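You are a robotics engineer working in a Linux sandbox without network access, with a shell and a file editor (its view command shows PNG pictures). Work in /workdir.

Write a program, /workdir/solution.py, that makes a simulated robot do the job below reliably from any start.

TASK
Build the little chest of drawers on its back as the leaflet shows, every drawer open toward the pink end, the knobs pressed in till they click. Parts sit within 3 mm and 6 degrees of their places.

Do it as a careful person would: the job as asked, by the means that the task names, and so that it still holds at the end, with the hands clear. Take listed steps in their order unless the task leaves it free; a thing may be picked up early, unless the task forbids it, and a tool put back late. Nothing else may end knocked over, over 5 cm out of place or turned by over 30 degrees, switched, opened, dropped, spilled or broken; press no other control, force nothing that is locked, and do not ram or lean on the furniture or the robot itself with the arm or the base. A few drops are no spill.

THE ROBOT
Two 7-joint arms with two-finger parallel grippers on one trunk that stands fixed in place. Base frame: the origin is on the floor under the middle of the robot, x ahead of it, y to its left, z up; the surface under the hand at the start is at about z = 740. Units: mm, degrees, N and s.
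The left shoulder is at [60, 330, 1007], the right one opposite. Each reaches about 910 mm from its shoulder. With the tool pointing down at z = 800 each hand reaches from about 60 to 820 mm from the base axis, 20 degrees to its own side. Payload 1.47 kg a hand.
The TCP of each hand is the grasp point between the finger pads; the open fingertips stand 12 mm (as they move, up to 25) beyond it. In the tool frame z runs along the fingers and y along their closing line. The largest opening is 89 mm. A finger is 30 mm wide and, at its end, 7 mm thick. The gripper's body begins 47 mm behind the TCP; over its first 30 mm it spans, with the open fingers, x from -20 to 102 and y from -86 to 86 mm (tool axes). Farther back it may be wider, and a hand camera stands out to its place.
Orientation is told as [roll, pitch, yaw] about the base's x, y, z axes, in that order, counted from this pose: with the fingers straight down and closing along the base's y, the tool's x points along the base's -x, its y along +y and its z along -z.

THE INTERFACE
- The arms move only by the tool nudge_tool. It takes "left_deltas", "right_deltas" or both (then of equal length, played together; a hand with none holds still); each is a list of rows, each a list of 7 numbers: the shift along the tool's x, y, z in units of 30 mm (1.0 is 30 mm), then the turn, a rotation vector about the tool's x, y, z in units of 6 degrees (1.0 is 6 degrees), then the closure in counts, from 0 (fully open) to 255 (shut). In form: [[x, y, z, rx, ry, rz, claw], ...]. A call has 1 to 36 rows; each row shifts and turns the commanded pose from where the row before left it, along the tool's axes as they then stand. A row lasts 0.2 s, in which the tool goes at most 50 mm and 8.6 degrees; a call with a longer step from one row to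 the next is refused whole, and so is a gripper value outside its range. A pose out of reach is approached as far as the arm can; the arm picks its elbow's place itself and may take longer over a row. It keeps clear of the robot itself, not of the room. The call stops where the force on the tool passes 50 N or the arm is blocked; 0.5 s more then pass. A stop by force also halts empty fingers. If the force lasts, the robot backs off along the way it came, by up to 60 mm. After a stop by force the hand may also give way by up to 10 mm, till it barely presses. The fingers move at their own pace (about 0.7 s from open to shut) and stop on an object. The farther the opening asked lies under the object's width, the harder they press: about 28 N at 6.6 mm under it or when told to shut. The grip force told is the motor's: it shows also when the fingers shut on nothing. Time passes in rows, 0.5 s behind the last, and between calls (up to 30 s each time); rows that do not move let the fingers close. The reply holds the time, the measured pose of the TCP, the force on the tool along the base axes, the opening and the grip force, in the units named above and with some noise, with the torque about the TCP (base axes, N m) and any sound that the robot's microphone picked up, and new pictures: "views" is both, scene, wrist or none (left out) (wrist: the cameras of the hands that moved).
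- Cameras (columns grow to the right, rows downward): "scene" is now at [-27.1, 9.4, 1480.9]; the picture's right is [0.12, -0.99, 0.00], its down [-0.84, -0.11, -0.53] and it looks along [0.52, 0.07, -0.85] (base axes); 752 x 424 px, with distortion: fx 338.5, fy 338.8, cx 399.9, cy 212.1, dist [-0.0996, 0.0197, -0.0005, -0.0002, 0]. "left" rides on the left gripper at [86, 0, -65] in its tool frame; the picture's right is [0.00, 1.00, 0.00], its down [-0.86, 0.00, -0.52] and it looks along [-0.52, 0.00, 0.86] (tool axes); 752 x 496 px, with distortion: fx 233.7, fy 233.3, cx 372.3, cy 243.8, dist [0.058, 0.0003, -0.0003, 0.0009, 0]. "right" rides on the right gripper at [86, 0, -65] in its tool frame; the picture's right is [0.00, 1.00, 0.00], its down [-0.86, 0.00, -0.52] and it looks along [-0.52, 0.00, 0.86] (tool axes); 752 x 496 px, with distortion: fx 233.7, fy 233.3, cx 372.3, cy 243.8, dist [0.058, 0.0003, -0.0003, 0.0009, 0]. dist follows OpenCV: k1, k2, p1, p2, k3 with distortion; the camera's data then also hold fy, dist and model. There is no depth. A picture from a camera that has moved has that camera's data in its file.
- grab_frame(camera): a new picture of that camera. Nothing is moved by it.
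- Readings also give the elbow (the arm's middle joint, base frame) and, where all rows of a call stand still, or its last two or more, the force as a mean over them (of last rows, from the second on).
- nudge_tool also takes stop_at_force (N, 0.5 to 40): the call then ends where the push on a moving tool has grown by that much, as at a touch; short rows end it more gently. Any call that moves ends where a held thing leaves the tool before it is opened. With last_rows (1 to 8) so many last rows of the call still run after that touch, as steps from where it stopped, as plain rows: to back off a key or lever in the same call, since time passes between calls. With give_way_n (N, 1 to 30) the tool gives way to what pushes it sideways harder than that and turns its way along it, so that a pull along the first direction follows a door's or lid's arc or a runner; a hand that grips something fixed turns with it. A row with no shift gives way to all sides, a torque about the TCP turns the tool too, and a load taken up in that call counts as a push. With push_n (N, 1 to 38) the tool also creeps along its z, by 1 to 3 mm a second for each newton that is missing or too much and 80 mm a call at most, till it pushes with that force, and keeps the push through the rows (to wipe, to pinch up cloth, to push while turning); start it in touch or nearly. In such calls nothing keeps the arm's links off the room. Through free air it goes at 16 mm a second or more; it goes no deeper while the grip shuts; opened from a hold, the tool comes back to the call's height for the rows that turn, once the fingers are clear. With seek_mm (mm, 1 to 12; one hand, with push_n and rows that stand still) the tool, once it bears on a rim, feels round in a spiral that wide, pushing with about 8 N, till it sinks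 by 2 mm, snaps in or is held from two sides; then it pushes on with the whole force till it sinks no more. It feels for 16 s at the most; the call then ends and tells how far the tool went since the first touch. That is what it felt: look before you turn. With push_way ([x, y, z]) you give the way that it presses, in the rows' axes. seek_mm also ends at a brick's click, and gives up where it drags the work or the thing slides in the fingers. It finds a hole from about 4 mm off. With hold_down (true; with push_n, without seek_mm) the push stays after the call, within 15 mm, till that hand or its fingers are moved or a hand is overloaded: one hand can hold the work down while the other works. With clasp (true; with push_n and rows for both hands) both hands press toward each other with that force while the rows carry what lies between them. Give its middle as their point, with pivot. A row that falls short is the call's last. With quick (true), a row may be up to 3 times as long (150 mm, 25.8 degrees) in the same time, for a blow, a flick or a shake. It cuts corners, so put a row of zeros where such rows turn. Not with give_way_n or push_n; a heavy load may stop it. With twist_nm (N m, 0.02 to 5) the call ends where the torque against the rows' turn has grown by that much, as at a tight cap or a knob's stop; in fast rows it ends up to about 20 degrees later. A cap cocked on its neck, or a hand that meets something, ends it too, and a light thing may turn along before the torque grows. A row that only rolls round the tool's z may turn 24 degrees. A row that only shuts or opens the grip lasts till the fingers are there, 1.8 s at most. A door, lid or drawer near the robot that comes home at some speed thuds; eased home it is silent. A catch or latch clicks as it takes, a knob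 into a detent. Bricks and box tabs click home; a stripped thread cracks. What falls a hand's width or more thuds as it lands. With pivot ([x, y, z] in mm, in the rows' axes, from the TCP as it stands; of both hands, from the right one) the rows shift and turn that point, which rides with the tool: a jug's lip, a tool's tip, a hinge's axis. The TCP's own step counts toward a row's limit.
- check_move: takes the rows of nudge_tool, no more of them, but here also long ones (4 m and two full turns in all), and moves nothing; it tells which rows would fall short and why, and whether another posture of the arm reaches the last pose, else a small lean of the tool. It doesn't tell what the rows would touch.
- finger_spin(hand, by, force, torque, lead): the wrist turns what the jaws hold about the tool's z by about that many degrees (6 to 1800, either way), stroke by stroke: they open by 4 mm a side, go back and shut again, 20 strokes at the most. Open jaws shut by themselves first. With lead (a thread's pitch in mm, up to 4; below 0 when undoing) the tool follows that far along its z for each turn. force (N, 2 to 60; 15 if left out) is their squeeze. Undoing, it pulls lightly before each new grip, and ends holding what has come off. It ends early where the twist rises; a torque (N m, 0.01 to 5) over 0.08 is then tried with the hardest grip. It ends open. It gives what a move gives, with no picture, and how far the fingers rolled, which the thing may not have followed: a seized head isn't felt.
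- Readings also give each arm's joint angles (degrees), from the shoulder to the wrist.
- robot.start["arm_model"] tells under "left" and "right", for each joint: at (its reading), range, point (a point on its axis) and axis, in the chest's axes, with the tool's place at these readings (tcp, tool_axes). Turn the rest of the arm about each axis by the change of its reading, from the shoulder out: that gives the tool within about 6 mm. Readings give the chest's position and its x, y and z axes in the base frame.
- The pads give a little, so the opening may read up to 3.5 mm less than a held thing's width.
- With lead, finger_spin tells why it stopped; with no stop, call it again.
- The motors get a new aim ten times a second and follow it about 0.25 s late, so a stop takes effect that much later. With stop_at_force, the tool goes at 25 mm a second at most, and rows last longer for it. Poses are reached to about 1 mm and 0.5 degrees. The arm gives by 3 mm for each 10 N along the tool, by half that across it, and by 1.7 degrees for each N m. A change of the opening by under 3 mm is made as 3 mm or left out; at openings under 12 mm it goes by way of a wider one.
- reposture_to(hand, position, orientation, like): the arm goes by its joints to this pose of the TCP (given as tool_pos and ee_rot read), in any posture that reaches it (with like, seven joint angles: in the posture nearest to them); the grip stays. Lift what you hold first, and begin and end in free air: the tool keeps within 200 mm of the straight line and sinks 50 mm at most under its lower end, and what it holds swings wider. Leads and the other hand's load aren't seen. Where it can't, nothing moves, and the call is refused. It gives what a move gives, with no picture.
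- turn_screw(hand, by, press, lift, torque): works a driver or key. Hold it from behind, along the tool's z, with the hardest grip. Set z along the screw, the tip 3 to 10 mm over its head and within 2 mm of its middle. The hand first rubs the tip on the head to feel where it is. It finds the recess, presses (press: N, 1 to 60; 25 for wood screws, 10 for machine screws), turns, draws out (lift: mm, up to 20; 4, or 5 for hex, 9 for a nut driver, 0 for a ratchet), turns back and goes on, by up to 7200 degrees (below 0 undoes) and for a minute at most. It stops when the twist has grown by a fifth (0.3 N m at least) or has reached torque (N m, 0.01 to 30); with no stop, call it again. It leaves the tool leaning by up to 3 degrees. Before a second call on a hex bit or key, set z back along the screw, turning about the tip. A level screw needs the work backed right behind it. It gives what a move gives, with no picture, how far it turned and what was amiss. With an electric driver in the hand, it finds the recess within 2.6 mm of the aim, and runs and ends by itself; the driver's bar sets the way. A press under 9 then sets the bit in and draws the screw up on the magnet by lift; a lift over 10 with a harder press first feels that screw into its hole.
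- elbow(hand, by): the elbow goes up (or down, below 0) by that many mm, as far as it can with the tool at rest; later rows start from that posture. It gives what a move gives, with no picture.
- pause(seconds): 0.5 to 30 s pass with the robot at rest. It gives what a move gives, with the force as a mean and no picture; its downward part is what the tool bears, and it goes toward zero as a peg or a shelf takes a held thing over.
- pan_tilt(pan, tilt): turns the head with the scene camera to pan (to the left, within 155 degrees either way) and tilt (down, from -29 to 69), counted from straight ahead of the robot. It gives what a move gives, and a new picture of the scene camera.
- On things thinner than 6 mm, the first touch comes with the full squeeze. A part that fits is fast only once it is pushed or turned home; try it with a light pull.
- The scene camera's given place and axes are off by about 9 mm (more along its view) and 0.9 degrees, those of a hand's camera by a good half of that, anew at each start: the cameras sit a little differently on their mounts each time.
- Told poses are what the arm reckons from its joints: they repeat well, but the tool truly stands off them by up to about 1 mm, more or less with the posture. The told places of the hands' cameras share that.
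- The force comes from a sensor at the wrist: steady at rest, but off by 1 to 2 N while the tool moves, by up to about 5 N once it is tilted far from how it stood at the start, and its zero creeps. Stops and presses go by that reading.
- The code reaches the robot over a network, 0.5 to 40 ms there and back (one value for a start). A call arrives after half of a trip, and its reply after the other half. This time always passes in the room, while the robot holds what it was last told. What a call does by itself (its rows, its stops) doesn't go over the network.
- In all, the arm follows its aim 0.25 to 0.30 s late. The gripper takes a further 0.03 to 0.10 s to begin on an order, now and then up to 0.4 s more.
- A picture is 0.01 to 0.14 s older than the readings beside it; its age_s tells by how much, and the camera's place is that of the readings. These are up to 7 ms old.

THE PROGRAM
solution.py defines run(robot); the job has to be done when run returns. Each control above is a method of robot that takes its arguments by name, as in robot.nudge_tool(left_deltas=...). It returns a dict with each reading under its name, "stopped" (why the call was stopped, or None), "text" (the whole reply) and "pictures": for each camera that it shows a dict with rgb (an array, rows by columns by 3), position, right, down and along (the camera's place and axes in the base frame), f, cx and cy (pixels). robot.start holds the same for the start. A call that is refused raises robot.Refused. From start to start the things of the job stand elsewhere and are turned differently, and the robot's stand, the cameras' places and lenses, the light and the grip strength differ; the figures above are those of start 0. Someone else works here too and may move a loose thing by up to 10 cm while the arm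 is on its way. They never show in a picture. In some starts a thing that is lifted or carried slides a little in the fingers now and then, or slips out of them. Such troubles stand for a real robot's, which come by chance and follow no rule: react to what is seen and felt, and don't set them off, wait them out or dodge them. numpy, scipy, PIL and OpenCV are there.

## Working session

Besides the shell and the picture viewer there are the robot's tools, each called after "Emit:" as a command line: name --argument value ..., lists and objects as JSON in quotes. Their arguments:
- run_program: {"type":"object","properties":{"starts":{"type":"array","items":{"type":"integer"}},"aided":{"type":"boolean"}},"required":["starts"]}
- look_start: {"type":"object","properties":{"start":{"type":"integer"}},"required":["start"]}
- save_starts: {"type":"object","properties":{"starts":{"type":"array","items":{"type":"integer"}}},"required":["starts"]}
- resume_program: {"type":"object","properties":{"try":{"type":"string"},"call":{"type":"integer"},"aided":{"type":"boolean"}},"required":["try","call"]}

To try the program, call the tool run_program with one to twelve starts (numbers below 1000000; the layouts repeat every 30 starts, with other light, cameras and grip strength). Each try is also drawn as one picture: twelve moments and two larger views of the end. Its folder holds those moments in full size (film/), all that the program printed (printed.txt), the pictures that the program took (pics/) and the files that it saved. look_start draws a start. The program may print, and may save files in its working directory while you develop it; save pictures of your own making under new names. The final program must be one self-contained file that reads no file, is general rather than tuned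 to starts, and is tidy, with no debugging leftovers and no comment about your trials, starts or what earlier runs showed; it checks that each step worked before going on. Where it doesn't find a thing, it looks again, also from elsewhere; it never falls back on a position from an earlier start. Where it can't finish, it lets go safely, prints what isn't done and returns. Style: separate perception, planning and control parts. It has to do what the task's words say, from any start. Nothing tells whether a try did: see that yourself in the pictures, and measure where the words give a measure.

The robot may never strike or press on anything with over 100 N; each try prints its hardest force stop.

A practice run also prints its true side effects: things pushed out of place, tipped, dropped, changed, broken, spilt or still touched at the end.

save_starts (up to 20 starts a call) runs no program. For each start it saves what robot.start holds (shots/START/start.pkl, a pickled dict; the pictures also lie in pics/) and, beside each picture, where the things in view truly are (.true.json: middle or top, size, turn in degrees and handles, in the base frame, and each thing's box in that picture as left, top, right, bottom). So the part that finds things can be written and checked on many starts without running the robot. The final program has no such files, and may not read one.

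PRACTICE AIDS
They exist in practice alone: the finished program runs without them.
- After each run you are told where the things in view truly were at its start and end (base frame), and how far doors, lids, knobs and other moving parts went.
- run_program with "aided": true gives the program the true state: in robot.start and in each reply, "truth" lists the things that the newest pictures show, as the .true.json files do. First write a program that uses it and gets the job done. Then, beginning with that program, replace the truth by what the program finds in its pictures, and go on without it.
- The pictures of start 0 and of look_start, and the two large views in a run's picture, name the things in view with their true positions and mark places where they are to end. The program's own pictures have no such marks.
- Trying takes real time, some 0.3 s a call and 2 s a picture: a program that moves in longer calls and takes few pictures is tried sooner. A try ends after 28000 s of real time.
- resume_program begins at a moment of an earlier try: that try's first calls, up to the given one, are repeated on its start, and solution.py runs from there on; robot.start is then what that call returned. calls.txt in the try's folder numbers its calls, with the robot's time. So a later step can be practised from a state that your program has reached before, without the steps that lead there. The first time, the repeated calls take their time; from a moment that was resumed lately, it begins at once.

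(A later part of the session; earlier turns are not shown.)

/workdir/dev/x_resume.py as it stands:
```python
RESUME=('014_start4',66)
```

```bash
cd /workdir && cat src/70_control.py src/80_job.py
```

```text
# ======================================================================================
# Control: the robot and its hands
# ======================================================================================


class Failed(Exception):
    """A step did not work out; the message says how."""


class Refused(Failed):
    """The robot refused a call, and nothing moved."""


class Rig:
    """The robot, with its latest readings and the sounds that it has heard."""

    def __init__(self, robot):
        self.robot, self.readings = robot, dict(robot.start)
        self.head, self.sounds = Camera(), []
        self.hands = [Hand(self, "left"), Hand(self, "right")]

    def call(self, control, **arguments):
        try:
            reply = getattr(self.robot, control)(**arguments)
        except self.robot.Refused as refusal:
            raise Refused(f"{control} was refused: {refusal}") from refusal
        self.readings.update(reply)
        self.sounds += re.findall(r"^heard: (.*)", reply.get("text", ""), re.MULTILINE)
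        for hand in self.hands:
            if hand.load is not None:
                hand.load.pose = hand.tool @ hand.grip
        return reply

    @property
    def clicked(self):
        return any("snap" in sound or "click" in sound for sound in self.sounds)

    def screens(self, but=None):
        """Boxes round the arms and hands, which hide what lies behind them."""
        boxes = Boxes()
        for hand in self.hands:
            if hand is not but:
                balls = hand.arm.body(hand.joints)[1][0]
                boxes += Boxes([pose(b) for b in balls], np.tile(ARM_BALLS[:, 4:], 3))
                boxes += hand_shape(round(hand.opening)).boxes.moved(hand.tool).grown(10)
        return boxes

    def first_pictures(self):
        pictures = self.robot.start["pictures"]
        return [Picture(pictures["scene"], self.head, screens=self.screens())] + [
            hand.picture(pictures[hand.side]) for hand in self.hands]

    def overview(self, pan=None, tilt=None):
        """A picture of the scene camera, after turning the head if that is asked."""
        reply = self.call("grab_frame", camera="scene") if pan is None else self.call("pan_tilt", pan=pan, tilt=tilt)
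        return Picture(reply["pictures"]["scene"], self.head, screens=self.screens())


class Hand:
    """One arm with its gripper and camera. `aim` is the commanded pose, `grip` the load's pose in the tool's axes."""

    def __init__(self, rig, side):
        self.rig, self.side = rig, side
        chest = pose(rig.readings["chest position"], np.array(rig.readings["chest axes"]).T)
        self.arm = Arm(rig.readings["arm_model"][side], chest)
        self.camera = Camera()
        self.aim = self.tool
        self.claw = 0.0
        self.load = self.grip = None

    def _reading(self, name):
        return np.array(self.rig.readings[f"{self.side}_{name}"], float)

    @property
    def tool(self):
        axes = Rotation.from_euler("xyz", self._reading("ee_rot"), degrees=True).as_matrix()
        return pose(self._reading("tool_pos"), axes @ HAND_DOWN)

    @property
    def joints(self):
        return self._reading("joint angles")

    @property
    def opening(self):
        return float(self._reading("opening"))

    @property
    def force(self):
        return self._reading("force")

    @property
    def cargo(self):
        return None if self.load is None else (self.load, self.grip)

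    def _play(self, rows, **options):
        rows = [[float(v) for v in row] + [float(self.claw)] for row in rows]
        return self.rig.call("nudge_tool", **{f"{self.side}_deltas": rows}, **options)

    def move(self, *targets, step=25.0, rest=0, **options):
        """Goes straight from pose to pose. Gives the reason if it was stopped on the way."""
        rows, frames = [], [self.aim]
        for target in targets:
            start = frames[-1]
            way, swing = target[:3, 3] - start[:3, 3], rotation_vector(inverse(start) @ target)
            count = max(1, math.ceil(np.linalg.norm(way) / step), math.ceil(np.linalg.norm(swing) / 6))
            for k in range(1, count + 1):
                rows.append([*(way @ frames[-1][:3, :3] / count / 30), *(swing / count / 6)])
                frames.append(pose(start[:3, 3] + way * k / count, start[:3, :3] @ rotation(swing * k / count)))
        rows += [[0] * 6] * rest
        for first in range(0, len(rows), 36):
            stopped = self._play(rows[first:first + 36], **options)["stopped"]
            if stopped:
                self.aim = self._aim_after_stop(stopped, frames)
                return stopped
        self.aim = frames[-1]
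        return None

    def go(self, target, **options):
        """A move through free air."""
        stopped = self.move(target, **options)
        if stopped:
            raise Failed(f"the {self.side} hand was stopped: {stopped}")

    def corrected(self, target):
        """The aim that turns the tool as the target is turned, given how it now stands off its aim."""
        return rigid(pose(target[:3, 3], (target @ inverse(self.tool) @ self.aim)[:3, :3]))

    def hold(self, thing, grip):
        self.load, self.grip, thing.pose = thing, rigid(grip), self.tool @ rigid(grip)

    def _aim_after_stop(self, reason, frames):
        tool = self.tool
        if "row's line" not in reason:
            return tool
        options = []
        for start, end in zip(frames, frames[1:]):
            way = end[:3, 3] - start[:3, 3]
            share = np.clip((tool[:3, 3] - start[:3, 3]) @ way / max(way @ way, 1e-9), 0, 1)
            options.append(pose(start[:3, 3] + share * way, end[:3, :3]))
        return min(options, key=lambda frame: gap(frame, tool)[0])

    def press(self, force, rows=3, **options):
        """Creeps down until it pushes with that force. Gives the reply."""
        way = [float(v) for v in -self.aim[2, :3]]
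        reply = self._play([[0] * 6] * rows, push_n=force, push_way=way, **options)
        self.aim = self.tool if "seek_mm" in options else raised(self.aim, self.tool[2, 3] - self.aim[2, 3])
        return reply

    def set_opening(self, opening):
        self.claw = float(np.clip(255 * (1 - opening / WIDEST), 0, 255))
        self._play([[0] * 6])

    def reposture(self, joints, target=None):
        target = self.arm.body(joints)[0][0] if target is None else target
        angles = Rotation.from_matrix(target[:3, :3] @ HAND_DOWN).as_euler("xyz", degrees=True)
        reply = self.rig.call("reposture_to", hand=self.side, position=[float(v) for v in target[:3, 3]],
                              orientation=[float(v) for v in angles], like=[float(v) for v in joints])
        self.aim = self.tool if reply["stopped"] else target
        return reply["stopped"]

    def picture(self, data):
        own = (finger_boxes(self.opening) + PALM).grown(1.0).moved(self.tool)
        return Picture(data, self.camera, self.tool, own + self.rig.screens(but=self))

    def look(self):
        """A picture of the hand's camera, taken with the arm at rest."""
        pictures = self._play([[0] * 6], views="wrist")["pictures"]
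        return self.picture(pictures.get(self.side) or self.rig.call("grab_frame", camera=self.side)["pictures"][self.side])

# ======================================================================================
# Control: getting about and looking
# ======================================================================================


class Scout:
    """Takes the hands from place to place and gathers the pictures that keep the world up to date."""

    def __init__(self, rig, world, motion):
        self.rig, self.world, self.motion, self.tracker = rig, world, motion, Tracker(world)

    def _drive(self, hand, joints, tool=None):
        for attempt in range(3):
            route = self.motion.route(hand, joints, attempt)
            if route is None:
                break
            try:
                for stop in route:
                    stopped = hand.reposture(stop, tool if stop is route[-1] else None)
                    if stopped:
                        raise Failed(f"the {hand.side} arm was stopped on its way: {stopped}")
                return
            except Refused:
                continue
        raise Failed(f"the {hand.side} arm has no free way")

    def park(self, hand):
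        if np.abs(hand.joints - self.motion.parking[hand])[3:].max() > 10 or gap(
                hand.tool, hand.arm.body(self.motion.parking[hand])[0][0])[0] > 20:
            self._drive(hand, self.motion.parking[hand])

    def travel(self, hand, tool, then=(), alone=True):
        """Brings the tool to a pose, in a posture that leads straight on to the further poses."""
        joints, _ = self.motion.stance(hand, [tool, *then], hand.opening, hand.cargo)
        if joints is None:
            raise Failed(f"the {hand.side} hand can't get there")
        if alone:
            self.park(self.motion.other(hand))
        self._drive(hand, joints, tool)

    def view(self, hand, point, yaw, height, slant=0.3):
        """A list with a picture of that point; it is empty if the hand can't get there."""
        tool = self.motion.lookout(hand, point, yaw, height, slant)
        if tool is None:
            return []
        self.travel(hand, tool)
        if hand.load is None and hand.opening < WIDEST - 3:
            hand.set_opening(WIDEST)
        return [hand.look()]

    def close_views(self, point, yaws, height, slant=0.3):
        """Pictures by the nearer empty hand; the yaws are counted from looking back toward its shoulder."""
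        hand = min(self.rig.hands, key=lambda h: (h.load is not None, np.linalg.norm(h.arm.shoulder - point)))
        away = point - hand.arm.shoulder
        ahead = math.degrees(math.atan2(away[1], away[0])) + 180
        return [picture for yaw in yaws for picture in self.view(hand, point, ahead + yaw, height, slant)]

    def overview(self):
        for hand in self.rig.hands:
            self.park(hand)
        return self.rig.overview(5, 54)

    def _measure_room(self, pictures, margin):
        self.world.extent, fixtures = measure_room(pictures)
        if self.world.extent is None:
            raise Failed("the table was not seen")
        self.world.fixtures = fixtures.grown(margin)

    def survey(self):
        """Finds the room and the parts, and calibrates the cameras on the drawers."""
        world, tracker, (left, right) = self.world, self.tracker, self.rig.hands
        self._measure_room(self.rig.first_pictures(), 25)
        for hand in self.rig.hands:
            waiting = tool_down(290, hand.arm.shoulder[1] * 0.97, TABLE + 350, math.copysign(90, hand.arm.shoulder[1]))
            joints = self.motion.stance(hand, [waiting])[0]
            self.motion.parking[hand] = hand.joints if joints is None else joints
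        scene = self.overview()
        frame_parts, drawers = world.find("back") + world.find("sleeve"), world.find("drawer")
        coloured = [t for t in drawers if t.colour != "white"]
        for thing in frame_parts + coloured:
            tracker.glimpse(thing, [scene])

        def middle(things):
            table = np.array([np.mean(world.extent[:2]), 0, TABLE])
            return np.mean([t.middle for t in things if not t.lost] or [table], 0)

        back, sleeve, group = middle(frame_parts[:1]), middle(frame_parts[1:]), middle(coloured)
        rack = (rack_spots([scene], world, world.solids().grown(5)) or [sleeve])[0]
        rounds = {left: [((sleeve + rack) / 2, 100, 230), (group + (0, 40, 0), 45, 170), (group + (0, 40, 0), 180, 210),
                         (group + (0, 40, 0), -90, 160), (back, -90, 220)],
                  right: [(group, -90, 170), (group + (200, 0, 0), -40, 220), (group + (60, 0, 0), 180, 210),
                          (group, 90, 160), ((back + group) / 2 + (150, 0, 0), 130, 220)]}
        pictures = [p for hand, views in rounds.items() for view in views for p in self.view(hand, *view)]
        for thing in coloured:
            tracker.glimpse(thing, pictures)
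        calibrate_on_holes(pictures + [scene], [t for t in coloured if not t.lost])
        self._measure_room(pictures, 0)
        for thing in coloured + frame_parts + [t for t in drawers if t not in coloured]:
            if thing.lost or not tracker.follow(thing, pictures):
                thing.lost = True
                tracker.seek(thing, pictures, [UPRIGHT])
        calibrate_on_holes(pictures + [scene], [t for t in drawers if not t.lost])
        tracker.seek_in_rack(world.loose(*DIVIDERS), pictures)
        for thing in world.find("knob"):
            tracker.seek(thing, pictures, RESTS["knob"][:1])
        world.clutter = Clutter(pictures, world)

    def survey_knobs(self):
        """Looks closely at the knobs and at what lies round them."""
        knobs, pictures = [t for t in self.world.loose("knob") if not t.lost], []
        for yaw in (60, -60):
            looked = []
            for knob in sorted(knobs, key=lambda t: t.middle[1] * yaw):
                if all(np.linalg.norm(knob.middle - point) > 90 for point in looked):
                    looked.append(np.mean([t.middle for t in knobs if np.linalg.norm(t.middle - knob.middle) < 120], 0))
                    pictures += self.close_views(looked[-1], [yaw], 100)
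        for knob in knobs:
            knob.lost = not self.tracker.follow(knob, pictures)
        self.world.clutter.add(pictures, self.world)

    def _stations(self, thing):
        """Where to look for a lost thing: where it was last, where the head sees its like, and all over the table."""
        if thing.pose[2, 3] > 0:
            yield thing.middle
        for _, frame in self.tracker.candidates(thing, [self.overview()], tries=2)[:2]:
            yield apply(frame, thing.shape.middle)
        x0, _, y0, y1 = self.world.extent
        for y, x in itertools.product(np.linspace(y1 - 130, max(y0, -500) + 100, 4), (x0 + 130, x0 + 380)):
            yield np.array([x, y, TABLE])

    def _found_in(self, thing, pictures, near, reach):
        if thing.place is not None:
            return self.tracker.seek(thing, pictures)
        if thing.kind in DIVIDERS and self.tracker.seek_in_rack([thing], pictures) and thing.pose[2, 2] > 0.99:
            near = thing.middle
        return self.tracker.seek_anyhow(thing, pictures, near, reach)

    def look_for(self, thing):
        """Finds a lost thing, and makes sure of it from closer by."""
        for point in self._stations(thing):
            pictures = self.close_views(point, (60, -60, 170), 220, 0.6)
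            if len(pictures) > 1 and self._found_in(thing, pictures, point, 190):
                closer = self.close_views(thing.middle, (-100, 80), thing.skin[:, 2].max() - TABLE + 110, 0.5)
                if self._found_in(thing, closer + pictures[:2], thing.middle, 30):
                    for other in self.world.loose(*ENTRY) + [self.world.base]:
                        if other is not thing and not other.lost and np.linalg.norm(other.middle - thing.middle) < 170:
                            self.tracker.follow(other, closer + pictures)
                    return
            thing.lost = True
        thing.troubles += 2
        raise Failed(f"the {thing} was not found")
```

```bash
cd /workdir && cat src/85_fitter.py src/90_job.py; cat dev/mk.sh dev/x_log.py dev/sum.sh
```

```text
# ======================================================================================
# Control: taking parts and building them in
# ======================================================================================


def spiral(count, pitch):
    """Offsets on the table's plane that start at zero and spread out evenly."""
    return [turn(z=137.5 * k)[:3, 0] * pitch * math.sqrt(max(k - 1, 0)) for k in range(count)]


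class Fitter:
    """Carries out a move, and checks each step of it."""

    def __init__(self, scout):
        self.scout, self.rig, self.world, self.tracker = scout, scout.rig, scout.world, scout.tracker

    def _find_again(self, thing, picture):
        """Refines the pose of the thing about to be taken; a move planned for another pose is given up."""
        before = thing.pose
        if not self.tracker.follow(thing, [picture]):
            thing.lost = True
            raise Failed(f"the {thing} is not where it was")
        distance, angle = gap(before, thing.pose)
        if distance > 8 or angle > 20:
            raise Failed(f"the {thing} lies otherwise than thought")

    @staticmethod
    def _shut_on(hand, thing, grip):
        hand.set_opening(0)
        if abs(hand.opening - grip.width + 1) > 3.5 or hand.opening < 0.8:
            raise Failed(f"the fingers shut to {hand.opening:.1f} mm on the {thing}")
        hand.hold(thing, centred(inverse(hand.tool) @ thing.pose, inverse(grip.tool)))

    def take(self, move):
        thing, hand, grip = move.thing, move.hand, move.grip
        self.scout.travel(hand, backed(thing.pose @ grip.tool, HOVER), [thing.pose @ grip.tool])
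        hand.set_opening(grip.opening)
        self._find_again(thing, hand.look())
        clear = min(fingertip(grip.width) + 8 - apply(inverse(grip.tool), thing.shape.skin)[:, 2].min(), HOVER - 5)
        hand.go(backed(thing.pose @ grip.tool, clear), step=12)
        picture = hand.look()
        if thing.kind != "knob" or sample(picture.open_pixels(Boxes()), picture.project(thing.skin)).mean() > 0.8:
            self._find_again(thing, picture)
        tool = thing.pose @ grip.tool
        hand.go(backed(tool, clear - 3))
        try:
            if hand.move(tool, step=3, stop_at_force=4) and (inverse(tool) @ hand.tool)[2, 3] < -2:
                raise Failed(f"the fingers met something on their way round the {thing}")
            self._shut_on(hand, thing, grip)
        except Failed:
            thing.missed.append(grip)
            thing.lost = True
            hand.set_opening(grip.opening)
            hand.move(backed(hand.aim, clear), step=8)
            raise
        hand.go(raised(hand.aim, 25), step=5)
        hand.go(raised(hand.aim, 90))
        self._check_hold(move)

    @staticmethod
    def _holds(move):
        return move.hand.opening > max(move.grip.width - 5, 0.8)

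    def _check_hold(self, move):
        if not self._holds(move):
            move.hand.load, move.thing.lost = None, True
            raise Failed(f"the {move.thing} slipped out")

    def _measure_hold(self, move):
        """Sees how the part sits between the pads. Gives the picture."""
        picture = move.hand.look()
        self._check_hold(move)
        move.hand.hold(move.thing, inverse(picture.tool) @ self.tracker.held_pose(move.thing, picture, move.hand.opening))
        return picture

    @staticmethod
    def _let_go(hand, grip):
        hand.set_opening(grip.width + 9)
        hand.load = None

    def set_down(self, move):
        thing, hand = move.thing, move.hand
        tool = move.spot @ move.grip.tool
        self.scout.travel(hand, raised(tool, HOVER), [tool])
        self._measure_hold(move)
        tool = move.spot @ inverse(hand.grip)
        hand.go(raised(tool, HOVER - 5))
        hand.move(raised(tool, 6), step=5, stop_at_force=5)
        hand.move(raised(tool, -2), step=1.5, stop_at_force=3)
        self._check_hold(move)
        self._let_go(hand, move.grip)
        thing.pose = move.spot
        hand.go(backed(hand.aim, 25), step=8)
        hand.go(raised(hand.aim, HOVER))
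        thing.lost = thing.skin[:, 2].min() > TABLE + 1 or not self.tracker.follow(thing, [hand.look()])

    def hand_over(self, move):
        """Passes the part to the other hand; the move is then that hand's."""
        thing, giver, taker, second = move.thing, move.hand, self.scout.motion.other(move.hand), move.second
        self.scout.travel(giver, move.spot @ move.grip.tool, [backed(move.spot @ move.grip.tool, HOVER)])
        self._measure_hold(move)
        tool = thing.pose @ second.tool
        taker.set_opening(second.opening + 4)
        self.scout.travel(taker, backed(tool, HOVER), [tool], alone=False)
        self._measure_hold(move)
        tool = thing.pose @ second.tool
        try:
            taker.go(backed(tool, 30), step=10)
            if taker.move(tool, step=4, stop_at_force=4) and (inverse(tool) @ taker.tool)[2, 3] < -3:
                raise Failed(f"the {taker.side} hand met something on its way round the {thing}")
            self._shut_on(taker, thing, second)
        except Failed:
            taker.set_opening(second.opening + 4)
            taker.move(backed(taker.aim, HOVER), step=10)
            raise
        self._let_go(giver, move.grip)
        move.hand, move.grip = taker, second
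        giver.go(backed(giver.aim, HOVER), step=10)
        self._measure_hold(move)

    def _aim_at_seat(self, move):
        """Measures the held part and the chest in one picture. Gives the tool's pose with the part in its seat."""
        picture = self._measure_hold(move)
        if not self.tracker.follow_chest([picture]):
            self.world.base.lost = True
            raise Failed("the chest is not where it was")
        return self.tracker.opening_for(move.thing, move.place, picture) @ inverse(move.hand.grip)

    def _line_up(self, move, tool, dodge):
        """Brings the part to just over the chest, in line with its seat. Gives the tool's pose with the part seated."""
        hand, entry = move.hand, ENTRY[move.thing.kind]
        hand.go(raised(tool, entry + 5), step=10, rest=1)
        tool = pose(dodge) @ hand.corrected(self._aim_at_seat(move))
        hand.go(raised(tool, entry + 2), rest=1)
        return tool

    def _slide_in(self, move, tool):
        """Lowers the part into its seat; a drawer only so far that it slides home when it is let go.

        Where the part meets a rim, it is lifted and lined up anew, a little to one side."""
        hand, entry, short = move.hand, ENTRY[move.thing.kind], move.grip.short

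        def height():
            return hand.tool[2, 3] - tool[2, 3]

        for dodge in spiral(16, 0.55):
            tool = self._line_up(move, tool, dodge)
            hand.move(raised(tool, entry - 4), step=1, stop_at_force=3)
            if height() < entry - 3:
                break
        else:
            raise Failed(f"the {move.thing} does not go in")
        for k, dodge in enumerate(spiral(10, 0.6)[1:]):
            aim = pose(dodge) @ tool
            if k:
                hand.go(raised(aim, height() + 3))
            if not hand.move(raised(aim, short + 4), step=3, stop_at_force=5):
                hand.move(raised(aim, short or -1.5), step=1.5, stop_at_force=6)
            self._check_hold(move)
            if height() < (0.55 * DEPTH if short else 2):
                return
        raise Failed(f"the {move.thing} is stuck {height():.0f} mm over its seat")

    def _click_in(self, move, tool):
        """Feels the knob's peg into its hole and presses on it. Tells whether it clicked."""
        hand = move.hand
        for reach in (3, 4, 5, 7):
            tool = self._line_up(move, tool, (0, 0, 0))
            self.rig.sounds.clear()
            hand.move(raised(tool, -1), step=1, stop_at_force=3)
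            hand.press(15, seek_mm=reach)
            inside = hand.tool[2, 3] - tool[2, 3] < 3.5
            if inside and not self.rig.clicked:
                hand.press(26, rows=8)
            if inside or self.rig.clicked:
                return self.rig.clicked
            hand.go(raised(hand.aim, 5))
        raise Failed("the knob does not find its hole")

    def press_home(self, thing):
        """Presses on a built-in part with the shut fingertips. One that is then not at its height counts as lost."""
        knob = thing.kind == "knob"
        aside = (0, 0) if knob else FITTING[thing.kind][0].tool[:2, 3]
        top = apply(self.world.seat(thing.place), (*aside, thing.shape.skin[:, 2].max()))
        hand, tool = self.scout.motion.toucher(top)
        self.scout.travel(hand, raised(tool, HOVER), [tool])
        hand.set_opening(0)
        hand.go(raised(tool, 10 if knob else 35), step=10)
        hand.move(raised(tool, -1), step=2, stop_at_force=4)
        self.rig.sounds.clear()
        hand.press(37 if knob else 12, rows=12)
        hand.press(2, rows=6)
        height = hand.tool[2, 3] - tool[2, 3]
        hand.go(raised(hand.aim, HOVER))
        if abs(height) > 2.2 and not (knob and self.rig.clicked):
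            thing.place, thing.lost, thing.pose = None, True, raised(thing.pose, max(height, 0))
            raise Failed(f"the {thing} is not home")

    def _check_seated(self, thing, pictures):
        height = self.tracker.height_over_seat(thing, pictures)
        if height is None and thing.kind in ("drawer", "knob"):
            thing.place, thing.lost = None, True
            raise Failed(f"the {thing} is not in its place")
        if height is None or height > 2:
            self.press_home(thing)

    def build_in(self, move):
        thing, hand = move.thing, move.hand
        tool = self.world.seat(move.place) @ move.grip.tool
        self.scout.travel(hand, raised(tool, ENTRY[thing.kind] + 40), [raised(tool, move.grip.short)])
        tool = self._aim_at_seat(move)
        clicked = self._click_in(move, tool) if thing.kind == "knob" else self._slide_in(move, tool)
        self._check_hold(move)
        self._let_go(hand, move.grip)
        thing.place, thing.pose = move.place, self.world.seat(move.place)
        hand.go(raised(hand.aim, 25), step=8)
        hand.go(raised(hand.aim, 45))
        if not clicked:
            picture = hand.look()
            self.tracker.follow_chest([picture])
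            self._check_seated(thing, [picture])
            if thing.kind == "knob":
                self.press_home(thing)

    def adopt(self, thing):
        """Counts a part that was found in a free place of the chest as built in, and presses it home."""
        place = self.world.place_reached(thing)
        if place is not None:
            thing.place, thing.pose = place, self.world.seat(place)
            self.press_home(thing)

    def inspect(self, *kinds):
        """Looks at the chest from two sides, and presses home the parts of these kinds that stand proud."""
        pictures = self.scout.close_views(self.world.base.middle, (80, -80), 170, 0.45)
        if not self.tracker.follow_chest(pictures):
            self.world.base.lost = True
            raise Failed("the chest is not where it was")
        for thing in self.world.chest:
            if thing.kind in kinds:
                self._check_seated(thing, pictures)

    def carry_out(self, move):
        if move.hand.load is None:
            self.take(move)
        if move.place is not None:
            self.build_in(move)
        elif move.second is not None:
            self.hand_over(move)
        else:
            self.set_down(move)

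    def withdraw(self, move):
        """After a failure: sees whether the part is still held, and raises the hands that are low."""
        if move.hand.load is not None:
            move.hand.set_opening(0)
            if not self._holds(move):
                move.hand.load, move.thing.lost = None, True
        for hand in self.rig.hands:
            height = TABLE + 150 - hand.tool[2, 3]
            if height > 5:
                hand.move(raised(hand.aim, min(height, 20)), step=5)
                hand.move(raised(hand.aim, max(height - 20, 0)), step=15)

# ======================================================================================
# The job
# ======================================================================================

PATIENCE = 8     # so many steps may fail with one part before it is given up


class Job:
    """Builds the parts in, in the leaflet's order."""

    def __init__(self, robot):
        self.rig, self.world = Rig(robot), World()
        motion = MotionPlanner(self.world, self.rig.hands)
        self.planner, self.scout = MovePlanner(self.world, motion), Scout(self.rig, self.world, motion)
        self.fitter, self.move, self.concern = Fitter(self.scout), None, None

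    @property
    def _held(self):
        return self.move.hand.load if self.move else None

    def _plan(self, things):
        """The next move. A part that has given trouble may be in the others' way, so it is tried first."""
        if self._held:
            return self.planner.onward(self._held, self.move.hand, self.move.grip) or \
                self.planner.putting_away(self._held, self.move.hand, self.move.grip)
        known = [t for t in things if not t.lost]
        return self.planner.next_move([t for t in known if 0 < t.troubles < 3]) or self.planner.next_move(known)

    def _step(self, things):
        """One search or one move. `concern` is the thing that a failure counts against."""
        missing = [t for t in things if t.lost and (t.troubles < 3 or all(other.lost for other in things))]
        if self.world.base.lost:
            self.concern = self.world.base
            self.scout.look_for(self.concern)
        elif missing and not self._held:
            self.concern = missing[0]
            self.scout.look_for(self.concern)
            self.fitter.adopt(self.concern)
        else:
            self.concern = self._held or min((t for t in things if not t.lost), key=lambda t: t.troubles)
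            move = self._plan(things)
            if move is None:
                self.concern.lost = not self._held
                raise Failed(f"no hand can bring the {self.concern} to its place")
            self.move, self.concern = move, move.thing
            self.fitter.carry_out(move)

    def _stage(self, kind):
        """Builds in all parts of one kind and inspects the chest. Tells whether that is done."""
        kinds = ["knob"] if kind == "knob" else list(ENTRY)
        while self.world.base.troubles < PATIENCE and (not self._held or self._held.troubles < PATIENCE):
            earliest = next((parts for parts in map(self.world.loose, ENTRY) if parts), [])
            pending = earliest if earliest and list(ENTRY).index(earliest[0].kind) <= list(ENTRY).index(kind) else []
            things = [t for t in pending if t.troubles < PATIENCE]
            if pending and not things:
                return False
            try:
                if things or self.world.base.lost:
                    self._step(things)
                else:
                    self.concern = self.world.base
                    self.fitter.inspect(*kinds)
                    return True
            except Failed:
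                self.concern.troubles += 1
                if self.move:
                    self.fitter.withdraw(self.move)
        return False

    def build(self):
        """Tells whether the chest is complete."""
        self.scout.survey()
        for kind in ENTRY:
            if kind == "knob":
                self.scout.survey_knobs()
            if not self._stage(kind):
                return False
        return True

    def clear_away(self):
        """Sets down what is still held, and takes the hands away."""
        if self._held:
            move = self.planner.putting_away(self._held, self.move.hand, self.move.grip)
            if move:
                self.fitter.set_down(move)
        for hand in self.scout.motion.parking:
            self.scout.park(hand)


def run(robot):
    job, complete = Job(robot), False
    try:
        complete = job.build()
    except Failed as failure:
        print("Stopped:", failure)
    try:
        job.clear_away()
    except Failed as failure:
        print("The hands may not be clear:", failure)
    if complete:
        print("The chest is built.")
    else:
        print("Not built in:", ", ".join(str(t) for t in job.world.loose(*ENTRY)) or "nothing, but the last check failed")
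#!/bin/bash
# dev build; mk.sh [run call] builds for resuming there
cd /workdir
if [ -n "$1" ]; then echo "RESUME=('$1',$2)" > dev/x_resume.py; ./build.sh dev/x_resume.py dev/x_common.py dev/x_log.py "${@:3}"; else ./build.sh dev/x_common.py dev/x_log.py; fi

import time as _time, traceback as _tb
_out=open('dev.txt','w');_state={'rig':None,'n':0,'truth':None,'job':None};SNAP=[]
def note(*a):
    r=_state['rig'];_out.write('%4d %4.0fs cpu%4.0f p%-3d '%(_state['n'],r.readings['time_s'] if r else 0,_time.process_time(),len(LOG)-1)+' '.join(str(x) for x in a)+'\n');_out.flush()
def vec(F): return np.r_[F[:3,3],rotation_vector(F)]
def short(s): return None if not s else s[:75]
_call=Rig.call
def call(self,control,**k):
    _state['rig']=self;_state['n']+=1
    try: r=_call(self,control,**k)
    except Failed as e: note('REFUSED',str(e)[:200]);raise
    t=r.get('truth')
    if t: _state['truth']=t['things'] if isinstance(t,dict) else t
    h=re.findall(r"^heard: (.*)",r.get('text',''),re.M)
    if h: note('HEARD',h)
    if r.get('stopped') and 'as much as was asked' not in r['stopped']: note('STOP',control,r['stopped'][:160])
    return r
Rig.call=call
def terr(thing,F=None):
    F=thing.pose if F is None else F
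    try: c=[t for t in truth_things(_state['truth'] or []) if t.kind==thing.kind and t.colour==thing.colour]
    except Exception: return ''
    if not c: return ''
    m=apply(F,thing.shape.middle);t=min(c,key=lambda t:np.linalg.norm(t.middle-m))
    return 'terr %s %.1f'%(m-t.middle,wrap(yaw_of(F)-yaw_of(t.pose),360 if thing.kind=='drawer' else 180) if thing.kind!='knob' else gap(F,t.pose)[1])
def wrapm(cls,name,fmt,before=None):
    f=getattr(cls,name)
    def g(self,*a,**k):
        b=before(self,*a,**k) if before else None
        r=f(self,*a,**k)
        s=fmt(self,r,b,*a,**k)
        if s: note(s)
        return r
    setattr(cls,name,g)
def snap(tag):
    j=_state['job'];SNAP.append((len(LOG)-1,tag,[(t.kind,t.colour,t.pose.copy(),t.place,t.lost) for t in j.world.things]))
_fit0=Tracker._fit
def _fit1(self,*a,**k):
    r=_fit0(self,*a,**k);_state['merit']=r[1];return r
Tracker._fit=_fit1
wrapm(Tracker,'follow',lambda s,r,b,t,p:(snap('follow'),f'follow {t} {r} m{_state["merit"]:.2f} d{gap(b,t.pose)[0]:.1f}/{gap(b,t.pose)[1]:.1f} {terr(t)} {_state.pop("uneven","")}')[1],lambda s,t,p:t.pose.copy())
wrapm(Tracker,'seek',lambda s,r,b,t,*a:(snap('seek'),f'seek {t} {r} {t.middle} up{t.pose[2,:3]} {terr(t)}')[1])
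wrapm(Tracker,'held_pose',lambda s,r,b,t,p,o:f'held {t} d{vec(shift(z=-15)@inverse(p.tool)@r@inverse(b)@p.tool@shift(z=15))} {terr(t,r)}',lambda s,t,p,o:t.pose.copy())
wrapm(Tracker,'height_over_seat',lambda s,r,b,t,p:f'height {t} {r}')
def _pl(s,r,b,t,*a):
    if r is None: return 'PLAN none' if t else None
    G=GRIPS[r.thing.kind]
    return f'PLAN {r.thing} {r.thing.middle} {r.hand.side} g{G.index(r.grip)} c{r.cost:.1f} '+(f'place {r.place[:2,3]} {yaw_of(r.place):.0f}' if r.place is not None else f'spot {r.spot[:3,3]}')+(f' HANDOVER g{G.index(r.second)}' if r.second else '')
wrapm(MovePlanner,'next_move',_pl);wrapm(MovePlanner,'onward',_pl)
_ff=Tracker._fit_freely
def _ff1(self,*a):
    r=_ff(self,*a);_state.setdefault('free',[]).append(round(float(r[1]),2));return r
Tracker._fit_freely=_ff1
wrapm(Tracker,'seek_anyhow',lambda s,r,b,t,p,n,re:(snap('anyhow'),f'anyhow {t} {r} {t.middle} up{t.pose[2,:3]} {terr(t)} P{[x.index for x in p]} near{n.round()} {_state.pop("free",0)}')[1])
_fu=face_unevenness
def face_unevenness(p,F,side,sc):
    r=_fu(p,F,side,sc)
    if r is not None: _state.setdefault('uneven',set()).add(round(r,3))
    return r
def _mv(s,r,b,*t,**k):
    if 'stop_at_force' in k: return f'  guard {k["stop_at_force"]} {"stop" if r else "free"} err{err(s,t[-1])} F{s.force}'
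wrapm(Hand,'move',_mv)
wrapm(Hand,'press',lambda s,r,b,f,**k:f'  press {f} {k} d{s.tool[:3,3]-b} F{s.force}',lambda s,*a,**k:s.tool[:3,3])
wrapm(Hand,'set_opening',lambda s,r,b,o:f'  shut {s.opening}' if o==0 else None)
wrapm(Scout,'travel',lambda s,r,b,h,t,*a,**k:f'  at {h.side} {t[:3,3].round()} q{h.joints.round()}' if a else None)
_cal=calibrate_on_holes
def calibrate_on_holes(p,d):
    r=_cal(p,d);note('calibrated',r,[vec(c.correction) for c in dict.fromkeys(x.camera for x in p)]);return r
_F=Failed.__init__
def _Fi(self,m): _F(self,m);note('FAILED',m[:200]);snap('failed')
Failed.__init__=_Fi
_J=Job.__init__
def _Ji(self,robot): _J(self,robot);_state['job']=self
Job.__init__=_Ji
STATES={}
def cams_of(j): return dict(scene=j.rig.head,left=j.rig.hands[0].camera,right=j.rig.hands[1].camera)
def save_state(j):
    w=j.world;m=j.scout.motion
    STATES[_state['n']]=dict(things=[(t.kind,t.colour,t.pose.copy(),t.place,t.lost) for t in w.things],cams={k:(c.correction,c.table_colour) for k,c in cams_of(j).items()},
        hands=[(h.aim,h.claw,m.parking[h]) for h in j.rig.hands],nviews=len(w.clutter.views),readings={k:v for k,v in j.rig.readings.items() if k not in('pictures','truth')})
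def plain_views(j):
    names={c:k for k,c in cams_of(j).items()}
    return [(dict(rgb=p.rgb,position=p.told[:3,3],right=p.told[:3,0],down=p.told[:3,1],along=p.told[:3,2],f=p.focal[0],fy=p.focal[1],cx=p.centre[0],cy=p.centre[1],dist=p.dist),names[p.camera],np.packbits(m>0)) for p,m in (j.world.clutter.views if j.world.clutter else [])]
_st=Job._step
def _step(self,*a,**k):
    if all(h.load is None for h in self.rig.hands): save_state(self);note('STATE',_state['n'])
    return _st(self,*a,**k)
Job._step=_step
if 'RESUME' in globals():
    _S=pickle.load(open(f'/workdir/runs/{RESUME[0]}/state.pkl','rb'));_R=_S['states'][RESUME[1]];_state['n']=RESUME[1]
    _Ri=Rig.__init__
    def _Ri2(self,robot):
        class W:
            start=_R['readings'];Refused=robot.Refused
            def __getattr__(s,k): return getattr(robot,k)
        _Ri(self,W());_state['rig']=self
    Rig.__init__=_Ri2
    def _restore(self):
        j=_state['job'];w=j.world;cams=cams_of(j)
        for t,(k,c,F,pl,lost) in zip(w.things,_R['things']): t.pose,t.place,t.lost=F,pl,lost
        w.extent=_S['extent'];w.fixtures=Boxes(*_S['fixtures'])
        for h,(aim,claw,park) in zip(j.rig.hands,_R['hands']): h.aim,h.claw=aim,claw;self.motion.parking[h]=park
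        for k,c in cams.items(): c.correction,c.table_colour=_R['cams'][k]
        w.clutter=Clutter.__new__(Clutter);w.clutter.grid=Grid(2.0);w.clutter.views=[]
        for d,k,m in _S['views'][:_R['nviews']]:
            p=Picture.__new__(Picture);_init(p,d,cams[k]);w.clutter.views.append((p,(m if m.ndim>1 else np.unpackbits(m).reshape(p.rgb.shape[:2])).astype(np.float32)))
        w.clutter.add([],w)
    Scout.survey=_restore
_run=run
def run(robot):
    try: _run(robot)
    except Exception: note(_tb.format_exc());print('EXC',_tb.format_exc()[-300:])
    finally:
        w=_state['job'].world;note('END',[str(t) for t in w.things if t.place is None])
        pickle.dump(dict(states=STATES,views=plain_views(_state['job']),extent=w.extent,fixtures=(w.fixtures.frames,w.fixtures.halves)),open('state.pkl','wb'))
        dump_log(dict(snap=SNAP,extent=w.extent,fixtures=(w.fixtures.frames,w.fixtures.halves),clutter=None if w.clutter is None else w.clutter.field.astype(np.float16)))
#!/bin/bash
# summary of a run number: failures, sounds, end
for d in /workdir/runs/$1_start*; do echo "== $(basename $d)"; grep -E "FAILED|END|Traceback|Error|REFUSED|PLAN none|spot|HEARD.*thud|STOP" $d/dev.txt | grep -v "sank and bears" | cut -c1-${2:-170}; done
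```

Emit:
resume_program --try "014_start4" --call 66 --aided true

```text
start 4: the program ran to its end; ended at 621 s after 225 calls; force stops 0; side effects: none; picture: runs/017_start4/film.png
truly, at the start (base frame, mm): gold chest back middle [512.0, 169.0, 748.0], turned 99.0 degrees; blue chest sleeve middle [428.0, 375.0, 770.0], turned -110.0 degrees; two-slot divider middle [589.0, 350.0, 776.0], turned -90.0 degrees; one-slot divider middle [626.0, 350.0, 776.0], turned -90.0 degrees; one-slot divider middle [662.0, 350.0, 776.0], turned -90.0 degrees; pink little drawer middle [409.0, 2.0, 770.0], turned -100.0 degrees; pink little drawer middle [520.0, -1.0, 770.0], turned -86.0 degrees; white little drawer middle [435.0, -73.0, 770.0], turned -90.0 degrees; white little drawer middle [500.0, -92.0, 770.0], turned -92.0 degrees; teal little drawer middle [437.0, -179.0, 770.0], turned 31.0 degrees; teal little drawer middle [550.0, -193.0, 770.0], turned 26.0 degrees; drawer knob middle [612.0, -68.0, 747.0], turned 156.0 degrees; drawer knob middle [645.0, 91.0, 747.0], turned -95.0 degrees; drawer knob middle [709.0, -151.0, 747.0], turned 41.0 degrees; drawer knob middle [723.0, -108.0, 747.0], turned 106.0 degrees; drawer knob middle [695.0, -57.0, 747.0], turned -107.0 degrees
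truly, at the end (base frame, mm): gold chest back middle [512.0, 169.0, 748.0], turned 99.0 degrees; blue chest sleeve middle [512.0, 169.0, 773.0], turned -81.0 degrees; two-slot divider middle [532.0, 347.0, 741.0], turned -90.0 degrees; one-slot divider middle [626.0, 350.0, 776.0], turned -90.0 degrees; one-slot divider middle [662.0, 350.0, 776.0], turned -90.0 degrees; pink little drawer middle [409.0, 2.0, 770.0], turned -100.0 degrees; pink little drawer middle [520.0, -1.0, 770.0], turned -86.0 degrees; white little drawer middle [435.0, -73.0, 770.0], turned -90.0 degrees; white little drawer middle [500.0, -92.0, 770.0], turned -92.0 degrees; teal little drawer middle [437.0, -179.0, 770.0], turned 31.0 degrees; teal little drawer middle [550.0, -193.0, 770.0], turned 26.0 degrees; drawer knob middle [612.0, -68.0, 747.0], turned 156.0 degrees; drawer knob middle [645.0, 91.0, 747.0], turned -95.0 degrees; drawer knob middle [709.0, -151.0, 747.0], turned 41.0 degrees; drawer knob middle [723.0, -108.0, 747.0], turned 106.0 degrees; drawer knob middle [695.0, -57.0, 747.0], turned -107.0 degrees
Not built in: pink drawer, pink drawer, teal drawer, teal drawer, white drawer, white drawer, long divider, cross divider, cross divider, knob, knob, knob, knob, knob, knob
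```

```bash
cd /workdir && cut -c1-220 runs/017_start4/dev.txt | head -80; cat dev/pv.py dev/x_common.py
```

```text
  73  133s cpu   3 p1   follow sleeve True m0.85 d0.2/0.0 terr [-0.11  0.29 -0.01] 0.2 
  73  133s cpu   3 p1   height sleeve -0.5618835659853403
  73  133s cpu   3 p1   STATE 73
  81  146s cpu  12 p4   anyhow long divider True [531.09 346.95 741.5 ] up[-0. -1. -0.] terr [-0.91 -0.05  0.5 ] -0.4 P[2, 3, 4] near[589. 350. 884.] [0.79, 0.34, 0.42, 0.45, 0.64, 0.03, 0.79, 0.79]
  87  166s cpu  23 p6   anyhow long divider True [531.51 346.88 741.5 ] up[-0. -1. -0.] terr [-0.49 -0.12  0.5 ] -0.5 P[5, 6, 2, 3] near[531. 347. 741.] [0.78, 0.79, 0.69, 0.8, 0.79, 0.8, 0.8, 0.8]
  87  166s cpu  23 p6   follow cross divider True m0.80 d0.9/1.3 terr [-0.39 -0.08 -0.01] -0.0 
  87  166s cpu  23 p6   follow cross divider True m0.76 d1.9/2.0 terr [-0.24 -0.01 -0.04] -0.1 
  87  166s cpu  23 p6   STATE 87
  87  166s cpu  24 p6   PLAN long divider [531.51 346.88 741.5 ] left g26 c19.5 spot [502.    21.21 868.79] HANDOVER g0
  88  179s cpu  24 p6     at left [532. 387. 820.] q[ -7.  14.   0. 126.   0.  40.  82.]
  90  180s cpu  24 p7   follow long divider True m0.88 d0.5/0.0 terr [-0.31  0.38  0.5 ] -0.5 
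  92  183s cpu  24 p8   follow long divider True m0.90 d0.3/0.0 terr [-0.6   0.26  0.5 ] -0.5 
  94  185s cpu  24 p8     guard 4 stop err[ 7.27 -0.16 13.04 -0.02 -2.2  -0.22] F[-1.   0.1  2.4]
  94  185s cpu  24 p8   FAILED the fingers met something on their way round the long divider
  98  190s cpu  24 p8   STATE 98
 106  202s cpu  33 p11  anyhow long divider True [531.26 346.76 741.5 ] up[-0. -1. -0.] terr [-0.74 -0.24  0.5 ] -0.3 P[9, 10, 11] near[531. 347. 741.] [0.89, 0.88, 0.52, 0.44, 0.28, 0.02, 0.88, 0.88, 0.88]
 112  222s cpu  43 p13  anyhow long divider True [531.49 346.84 741.5 ] up[-0. -1. -0.] terr [-0.51 -0.16  0.5 ] -0.4 P[12, 13, 9, 10] near[531. 347. 742.] [0.92, 0.92, 0.9, 0.59, 0.45, 0.92, 0.92, 0.92]
 112  222s cpu  43 p13  follow cross divider True m0.78 d1.6/1.6 terr [ 0.36 -0.13 -0.04] -0.0 
 112  222s cpu  43 p13  follow cross divider True m0.78 d0.1/0.0 terr [-0.34  0.07 -0.04] -0.1 
 112  222s cpu  43 p13  STATE 112
 112  222s cpu  43 p13  PLAN long divider [531.49 346.84 741.5 ] left g32 c19.5 spot [502.    21.21 868.79] HANDOVER g0
 114  237s cpu  43 p13    at left [532. 387. 820.] q[ -9.  14.   2. 126.  -1.  40. -97.]
 116  239s cpu  43 p14  follow long divider True m0.92 d0.5/0.0 terr [-0.   -0.11  0.5 ] -0.5 
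 118  242s cpu  43 p15  follow long divider True m0.81 d0.3/0.0 terr [-0.11  0.14  0.5 ] -0.5 
 120  244s cpu  43 p15    guard 4 stop err[ 7.58 -0.54 13.34  0.08 -2.   -0.13] F[-1.  -0.2  2.5]
 120  244s cpu  43 p15  FAILED the fingers met something on their way round the long divider
 124  249s cpu  43 p15  STATE 124
 134  265s cpu  52 p18  anyhow long divider True [531.43 346.9  741.5 ] up[-0. -1. -0.] terr [-0.57 -0.1   0.5 ] -0.3 P[16, 17, 18] near[532. 347. 741.] [0.91, 0.89, 0.5, 0.41, 0.47, 0.02, 0.91, 0.9, 0.9]
 141  288s cpu  63 p20  anyhow long divider True [531.61 346.95 741.5 ] up[-0. -1. -0.] terr [-0.39 -0.05  0.5 ] -0.4 P[19, 20, 16, 17] near[531. 347. 742.] [0.92, 0.93, 0.93, 0.53, 0.29, 0.92, 0.92, 0.92]
 141  288s cpu  63 p20  follow cross divider True m0.71 d0.6/0.4 terr [ 0.72 -0.04 -0.04] 0.0 
 141  288s cpu  63 p20  follow cross divider True m0.75 d0.1/0.1 terr [-0.24  0.19 -0.04] -0.1 
 141  288s cpu  63 p20  STATE 141
 141  288s cpu  63 p20  PLAN long divider [531.61 346.95 741.5 ] left g28 c19.6 spot [502.    21.21 868.79] HANDOVER g0
 142  299s cpu  63 p20    at left [531. 307. 820.] q[  6.  13.  -4. 127.   2.  40.  91.]
 144  301s cpu  63 p21  follow long divider True m0.91 d0.1/0.0 terr [-0.35  0.07  0.5 ] -0.5 
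 146  303s cpu  63 p22  follow long divider True m0.92 d0.2/0.0 terr [-0.55  0.16  0.5 ] -0.5 
 148  305s cpu  63 p22    guard 4 stop err[ 7.19 -0.36 13.64 -0.01 -1.8   0.2 ] F[-1.1  0.1  2. ]
 148  305s cpu  63 p22  FAILED the fingers met something on their way round the long divider
 152  310s cpu  63 p22  STATE 152
 161  324s cpu  73 p25  anyhow long divider True [531.42 346.84 741.5 ] up[-0. -1. -0.] terr [-0.58 -0.16  0.5 ] -0.4 P[23, 24, 25] near[531. 347. 741.] [0.89, 0.8, 0.72, 0.51, 0.29, 0.01, 0.88, 0.88, 0.88]
 168  347s cpu  83 p27  anyhow long divider True [531.45 346.83 741.5 ] up[-0. -1. -0.] terr [-0.55 -0.17  0.5 ] -0.4 P[26, 27, 23, 24] near[531. 347. 741.] [0.9, 0.91, 0.9, 0.47, 0.55, 0.91, 0.91, 0.91]
 168  347s cpu  83 p27  follow cross divider True m0.86 d0.1/0.3 terr [ 0.51 -0.1  -0.05] -0.0 
 168  347s cpu  83 p27  follow cross divider True m0.76 d0.3/0.1 terr [-0.45 -0.02 -0.04] 0.0 
 168  347s cpu  83 p27  STATE 168
 168  347s cpu  84 p27  PLAN long divider [531.45 346.83 741.5 ] left g30 c19.5 spot [502.    21.21 868.79] HANDOVER g0
 170  363s cpu  84 p27    at left [531. 307. 820.] q[  3.  13.   0. 127.  -0.  40. -88.]
 172  364s cpu  84 p28  follow long divider True m0.85 d0.6/0.1 terr [ 0.09 -0.12  0.5 ] -0.4 
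 174  367s cpu  84 p29  follow long divider True m0.84 d0.2/0.1 terr [0.23 0.05 0.5 ] -0.5 
 176  369s cpu  84 p29    guard 4 stop err[ 7.32  0.05 13.24  0.09 -1.8   0.2 ] F[-1.3  0.3  2.2]
 176  369s cpu  84 p29  FAILED the fingers met something on their way round the long divider
 180  374s cpu  84 p29  STATE 180
 190  390s cpu  93 p32  anyhow long divider True [531.29 346.87 741.5 ] up[-0. -1. -0.] terr [-0.71 -0.13  0.5 ] -0.4 P[30, 31, 32] near[532. 347. 741.] [0.88, 0.84, 0.75, 0.56, 0.28, 0.01, 0.88, 0.88, 0.88]
 197  413s cpu 103 p34  anyhow long divider True [531.63 346.94 741.5 ] up[-0. -1. -0.] terr [-0.37 -0.06  0.5 ] -0.4 P[33, 34, 30, 31] near[531. 347. 742.] [0.91, 0.92, 0.86, 0.44, 0.45, 0.91, 0.91, 0.91]
 197  413s cpu 103 p34  follow cross divider True m0.85 d0.6/0.7 terr [ 0.32  0.03 -0.05] -0.1 
 197  413s cpu 103 p34  follow cross divider True m0.77 d0.3/0.1 terr [-0.26  0.13 -0.04] -0.1 
 197  413s cpu 103 p34  STATE 197
 197  413s cpu 104 p34  PLAN long divider [531.63 346.94 741.5 ] left g26 c25.5 spot [502.    21.21 868.79] HANDOVER g0
 198  424s cpu 104 p34    at left [532. 387. 820.] q[ -7.  14.   0. 126.  -0.  40.  83.]
 200  426s cpu 104 p35  follow long divider True m0.89 d0.2/0.1 terr [-0.55 -0.03  0.5 ] -0.5 
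 202  428s cpu 104 p36  follow long divider True m0.97 d0.3/0.0 terr [-0.4   0.27  0.5 ] -0.5 
 204  431s cpu 104 p36    guard 4 stop err[ 8.35 -0.57 12.74  0.08 -2.1   0.1 ] F[-1.3  0.1  2.5]
 204  431s cpu 104 p36  FAILED the fingers met something on their way round the long divider
 208  436s cpu 104 p36  STATE 208
 216  448s cpu 113 p39  anyhow long divider True [531.44 346.81 741.5 ] up[-0. -1. -0.] terr [-0.56 -0.19  0.5 ] -0.3 P[37, 38, 39] near[532. 347. 741.] [0.89, 0.9, 0.9, 0.9, 0.44, 0.02, 0.89, 0.9, 0.89]
 222  468s cpu 124 p41  anyhow long divider True [531.54 346.79 741.5 ] up[-0. -1. -0.] terr [-0.46 -0.21  0.5 ] -0.4 P[40, 41, 37, 38] near[531. 347. 741.] [0.92, 0.93, 0.85, 0.52, 0.51, 0.92, 0.92, 0.92]
 222  468s cpu 124 p41  follow cross divider True m0.75 d0.3/0.2 terr [ 0.45 -0.11 -0.05] -0.0 
 222  468s cpu 124 p41  follow cross divider True m0.76 d0.2/0.1 terr [-0.33 -0.01 -0.04] -0.0 
 222  468s cpu 124 p41  STATE 222
 222  468s cpu 124 p41  PLAN long divider [531.54 346.79 741.5 ] left g32 c25.5 spot [502.    21.21 868.79] HANDOVER g0
 224  484s cpu 124 p41    at left [532. 387. 820.] q[-10.  14.   3. 126.  -1.  40. -96.]
 226  486s cpu 124 p42  follow long divider True m0.93 d0.6/0.1 terr [0.11 0.08 0.5 ] -0.5 
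 228  488s cpu 124 p43  follow long divider True m0.83 d0.2/0.1 terr [0.07 0.28 0.5 ] -0.5 
 230  490s cpu 124 p43    guard 4 stop err[ 7.81 -0.18 12.94  0.08 -2.1  -0.13] F[-1.3  0.3  2.5]
 230  490s cpu 124 p43  FAILED the fingers met something on their way round the long divider
 234  495s cpu 124 p43  STATE 234
 244  511s cpu 133 p46  anyhow long divider True [531.36 346.92 741.5 ] up[-0. -1. -0.] terr [-0.64 -0.08  0.5 ] -0.4 P[44, 45, 46] near[532. 347. 741.] [0.88, 0.89, 0.88, 0.87, 0.42, 0.02, 0.89, 0.88, 0.89]
 251  534s cpu 144 p48  anyhow long divider True [531.54 347.   741.5 ] up[-0. -1. -0.] terr [-0.46  0.    0.5 ] -0.4 P[47, 48, 44, 45] near[531. 347. 742.] [0.91, 0.91, 0.89, 0.64, 0.58, 0.91, 0.91, 0.91]
 251  534s cpu 144 p48  follow cross divider True m0.76 d0.2/0.2 terr [ 0.42  0.01 -0.05] -0.1 
 251  534s cpu 144 p48  follow cross divider True m0.77 d0.2/0.1 terr [-0.28  0.21 -0.04] -0.1 
 251  534s cpu 144 p48  STATE 251
# usage: pv.py run idx[,idx..] [k] [crop x0,y0,x1,y1] [noov]
exec(open('dev/base.py').read())
def open_run(d):
    P,cams,ex=load_run(d)
    for p in P:
        if p is not None: c=Camera();c.correction=p.logged;c.table_colour=p.camera.table_colour;p.camera=c
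    return P,ex
def world_at(ex,i,first=False):
    s=[x for x in ex['snap'] if x[0]<=i];s=s[-1] if not first else [x for x in ex['snap'] if x[0]>=i][0]
    w=World();w.things=[];w.extent=ex['extent'];w.fixtures=Boxes(*ex['fixtures'])
    for k,c,F,pl,lost in s[2]: t=Thing(k,F,c,lost);t.place=pl;w.things.append(t)
    return w
if __name__=='__main__' and len(sys.argv)>2 and sys.argv[0].endswith('pv.py'):
    P,ex=open_run('runs/'+sys.argv[1]);k=int(sys.argv[3]) if len(sys.argv)>3 else 1;box=[int(v) for v in sys.argv[4].split(',')] if len(sys.argv)>4 and ',' in sys.argv[4] else None;ims=[]
    for i in map(int,sys.argv[2].split(',')):
        w=world_at(ex,i);p=P[i];it=[] if 'noov' in sys.argv else [(t.shape,t.pose,w.solids([t]).grown(-.2)) if t.kind!='knob' else apply(t.pose,[(0,0,0),(0,0,-17.5)]) for t in w.things if not t.lost]
        ims.append(overlay(p,it,k,box,0.8))
    vt.save('v/a.png',grid(ims,min(len(ims),max(1,1600//ims[0].shape[1]))))
class FR:
    def __init__(s,st): s.start=st
def offline(d,i,first=False):
    P,ex=open_run('runs/'+d);w=world_at(ex,i,first);n=int(d.split('start')[1])%30
    rig=Rig(FR(pickle.load(open(f'shots/{n}/start.pkl','rb'))));mo=MotionPlanner(w,rig.hands)
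    if ex['clutter'] is not None: w.clutter=Clutter.__new__(Clutter);w.clutter.grid=Grid(2.0);w.clutter.field=ex['clutter'].astype(np.float32)
    for h in rig.hands: mo.parking[h]=mo.stance(h,[tool_down(290,h.arm.shoulder[1]*.97,TABLE+350,math.copysign(90,h.arm.shoulder[1]))])[0]
    return P,w,mo,MovePlanner(w,mo)

import pickle
np.set_printoptions(suppress=True,precision=2,linewidth=200)
KINDS={'gold chest back':'back','blue chest sleeve':'sleeve','two-slot divider':'long divider','one-slot divider':'cross divider','drawer knob':'knob'}
def truth_things(items):
    out=[]
    for t in items:
        c=np.array(t['centre'],float);n=t['name']
        if n=='drawer knob':
            a=rotation((0,0,t['yaw']))[:,0];F=pose(c-6.5*a,np.array([UP,np.cross(-a,UP),-a]).T);out.append(Thing('knob',F))
        elif n in KINDS or n.endswith('little drawer'):
            k=KINDS.get(n,'drawer');out.append(Thing(k,flat_pose(c[0],c[1],c[2]-t['size'][2]/2,t['yaw']),n.split()[0] if k=='drawer' else None))
    return out
def truth_world(items):
    w=World();w.things=[];seen=set()
    for t in truth_things(items):
        key=tuple(np.round(t.middle))
        if key not in seen: seen.add(key);w.things.append(t)
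    l=w.find('long divider');x0,y0=l[0].pose[:2,3] if l else (489,300)
    w.fixtures=Boxes.spanning((-400,1400,y0+180,y0+400,0,2500),(x0+39,x0+79,y0-520,y0-302,740,752))+Boxes.spanning((0,200,-203,203,0,290)).moved(shift(x0+130,y0-142,740)@turn(y=25))
    return w
def travel(pl,h,target,also=()):
    q,c=pl.stance(h,[target,*also],h.opening,h.cargo)
    if q is None: print('no stance',h.side,target[:3,3]);return False
    r=pl.route(h,q)
    if r is None: print('no route');return False
    t0=h.rig.readings['time_s']
    for k,j in enumerate(r):
        s=h.reposture(j,target if k==len(r)-1 else None)
        if s or np.abs(h.joints-j).max()>4: print('  rep',s,j,h.joints-j)
    print(h.side,'at',target[:3,3],'q',np.round(q),'cost %.1f'%c,'n',len(r),'dt %.1f'%(h.rig.readings['time_s']-t0))
    return True
def err(h,T=None):
    T=h.aim if T is None else T
    return np.r_[h.tool[:3,3]-T[:3,3],rotation_vector(h.tool[:3,:3]@T[:3,:3].T)]
LOG=[]
_init=Picture.__init__
def _logged(self,data,camera,tool=None,screens=None):
    _init(self,data,camera,tool,screens);self.index=len(LOG)
    LOG.append(dict(position=np.array(data['position']),tool=tool,screens=(self.screens.frames,self.screens.halves),correction=camera.correction.copy()))
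def dump_log(extra=None): pickle.dump((LOG,extra),open('log.pkl','wb'))
Picture.__init__=_logged
```

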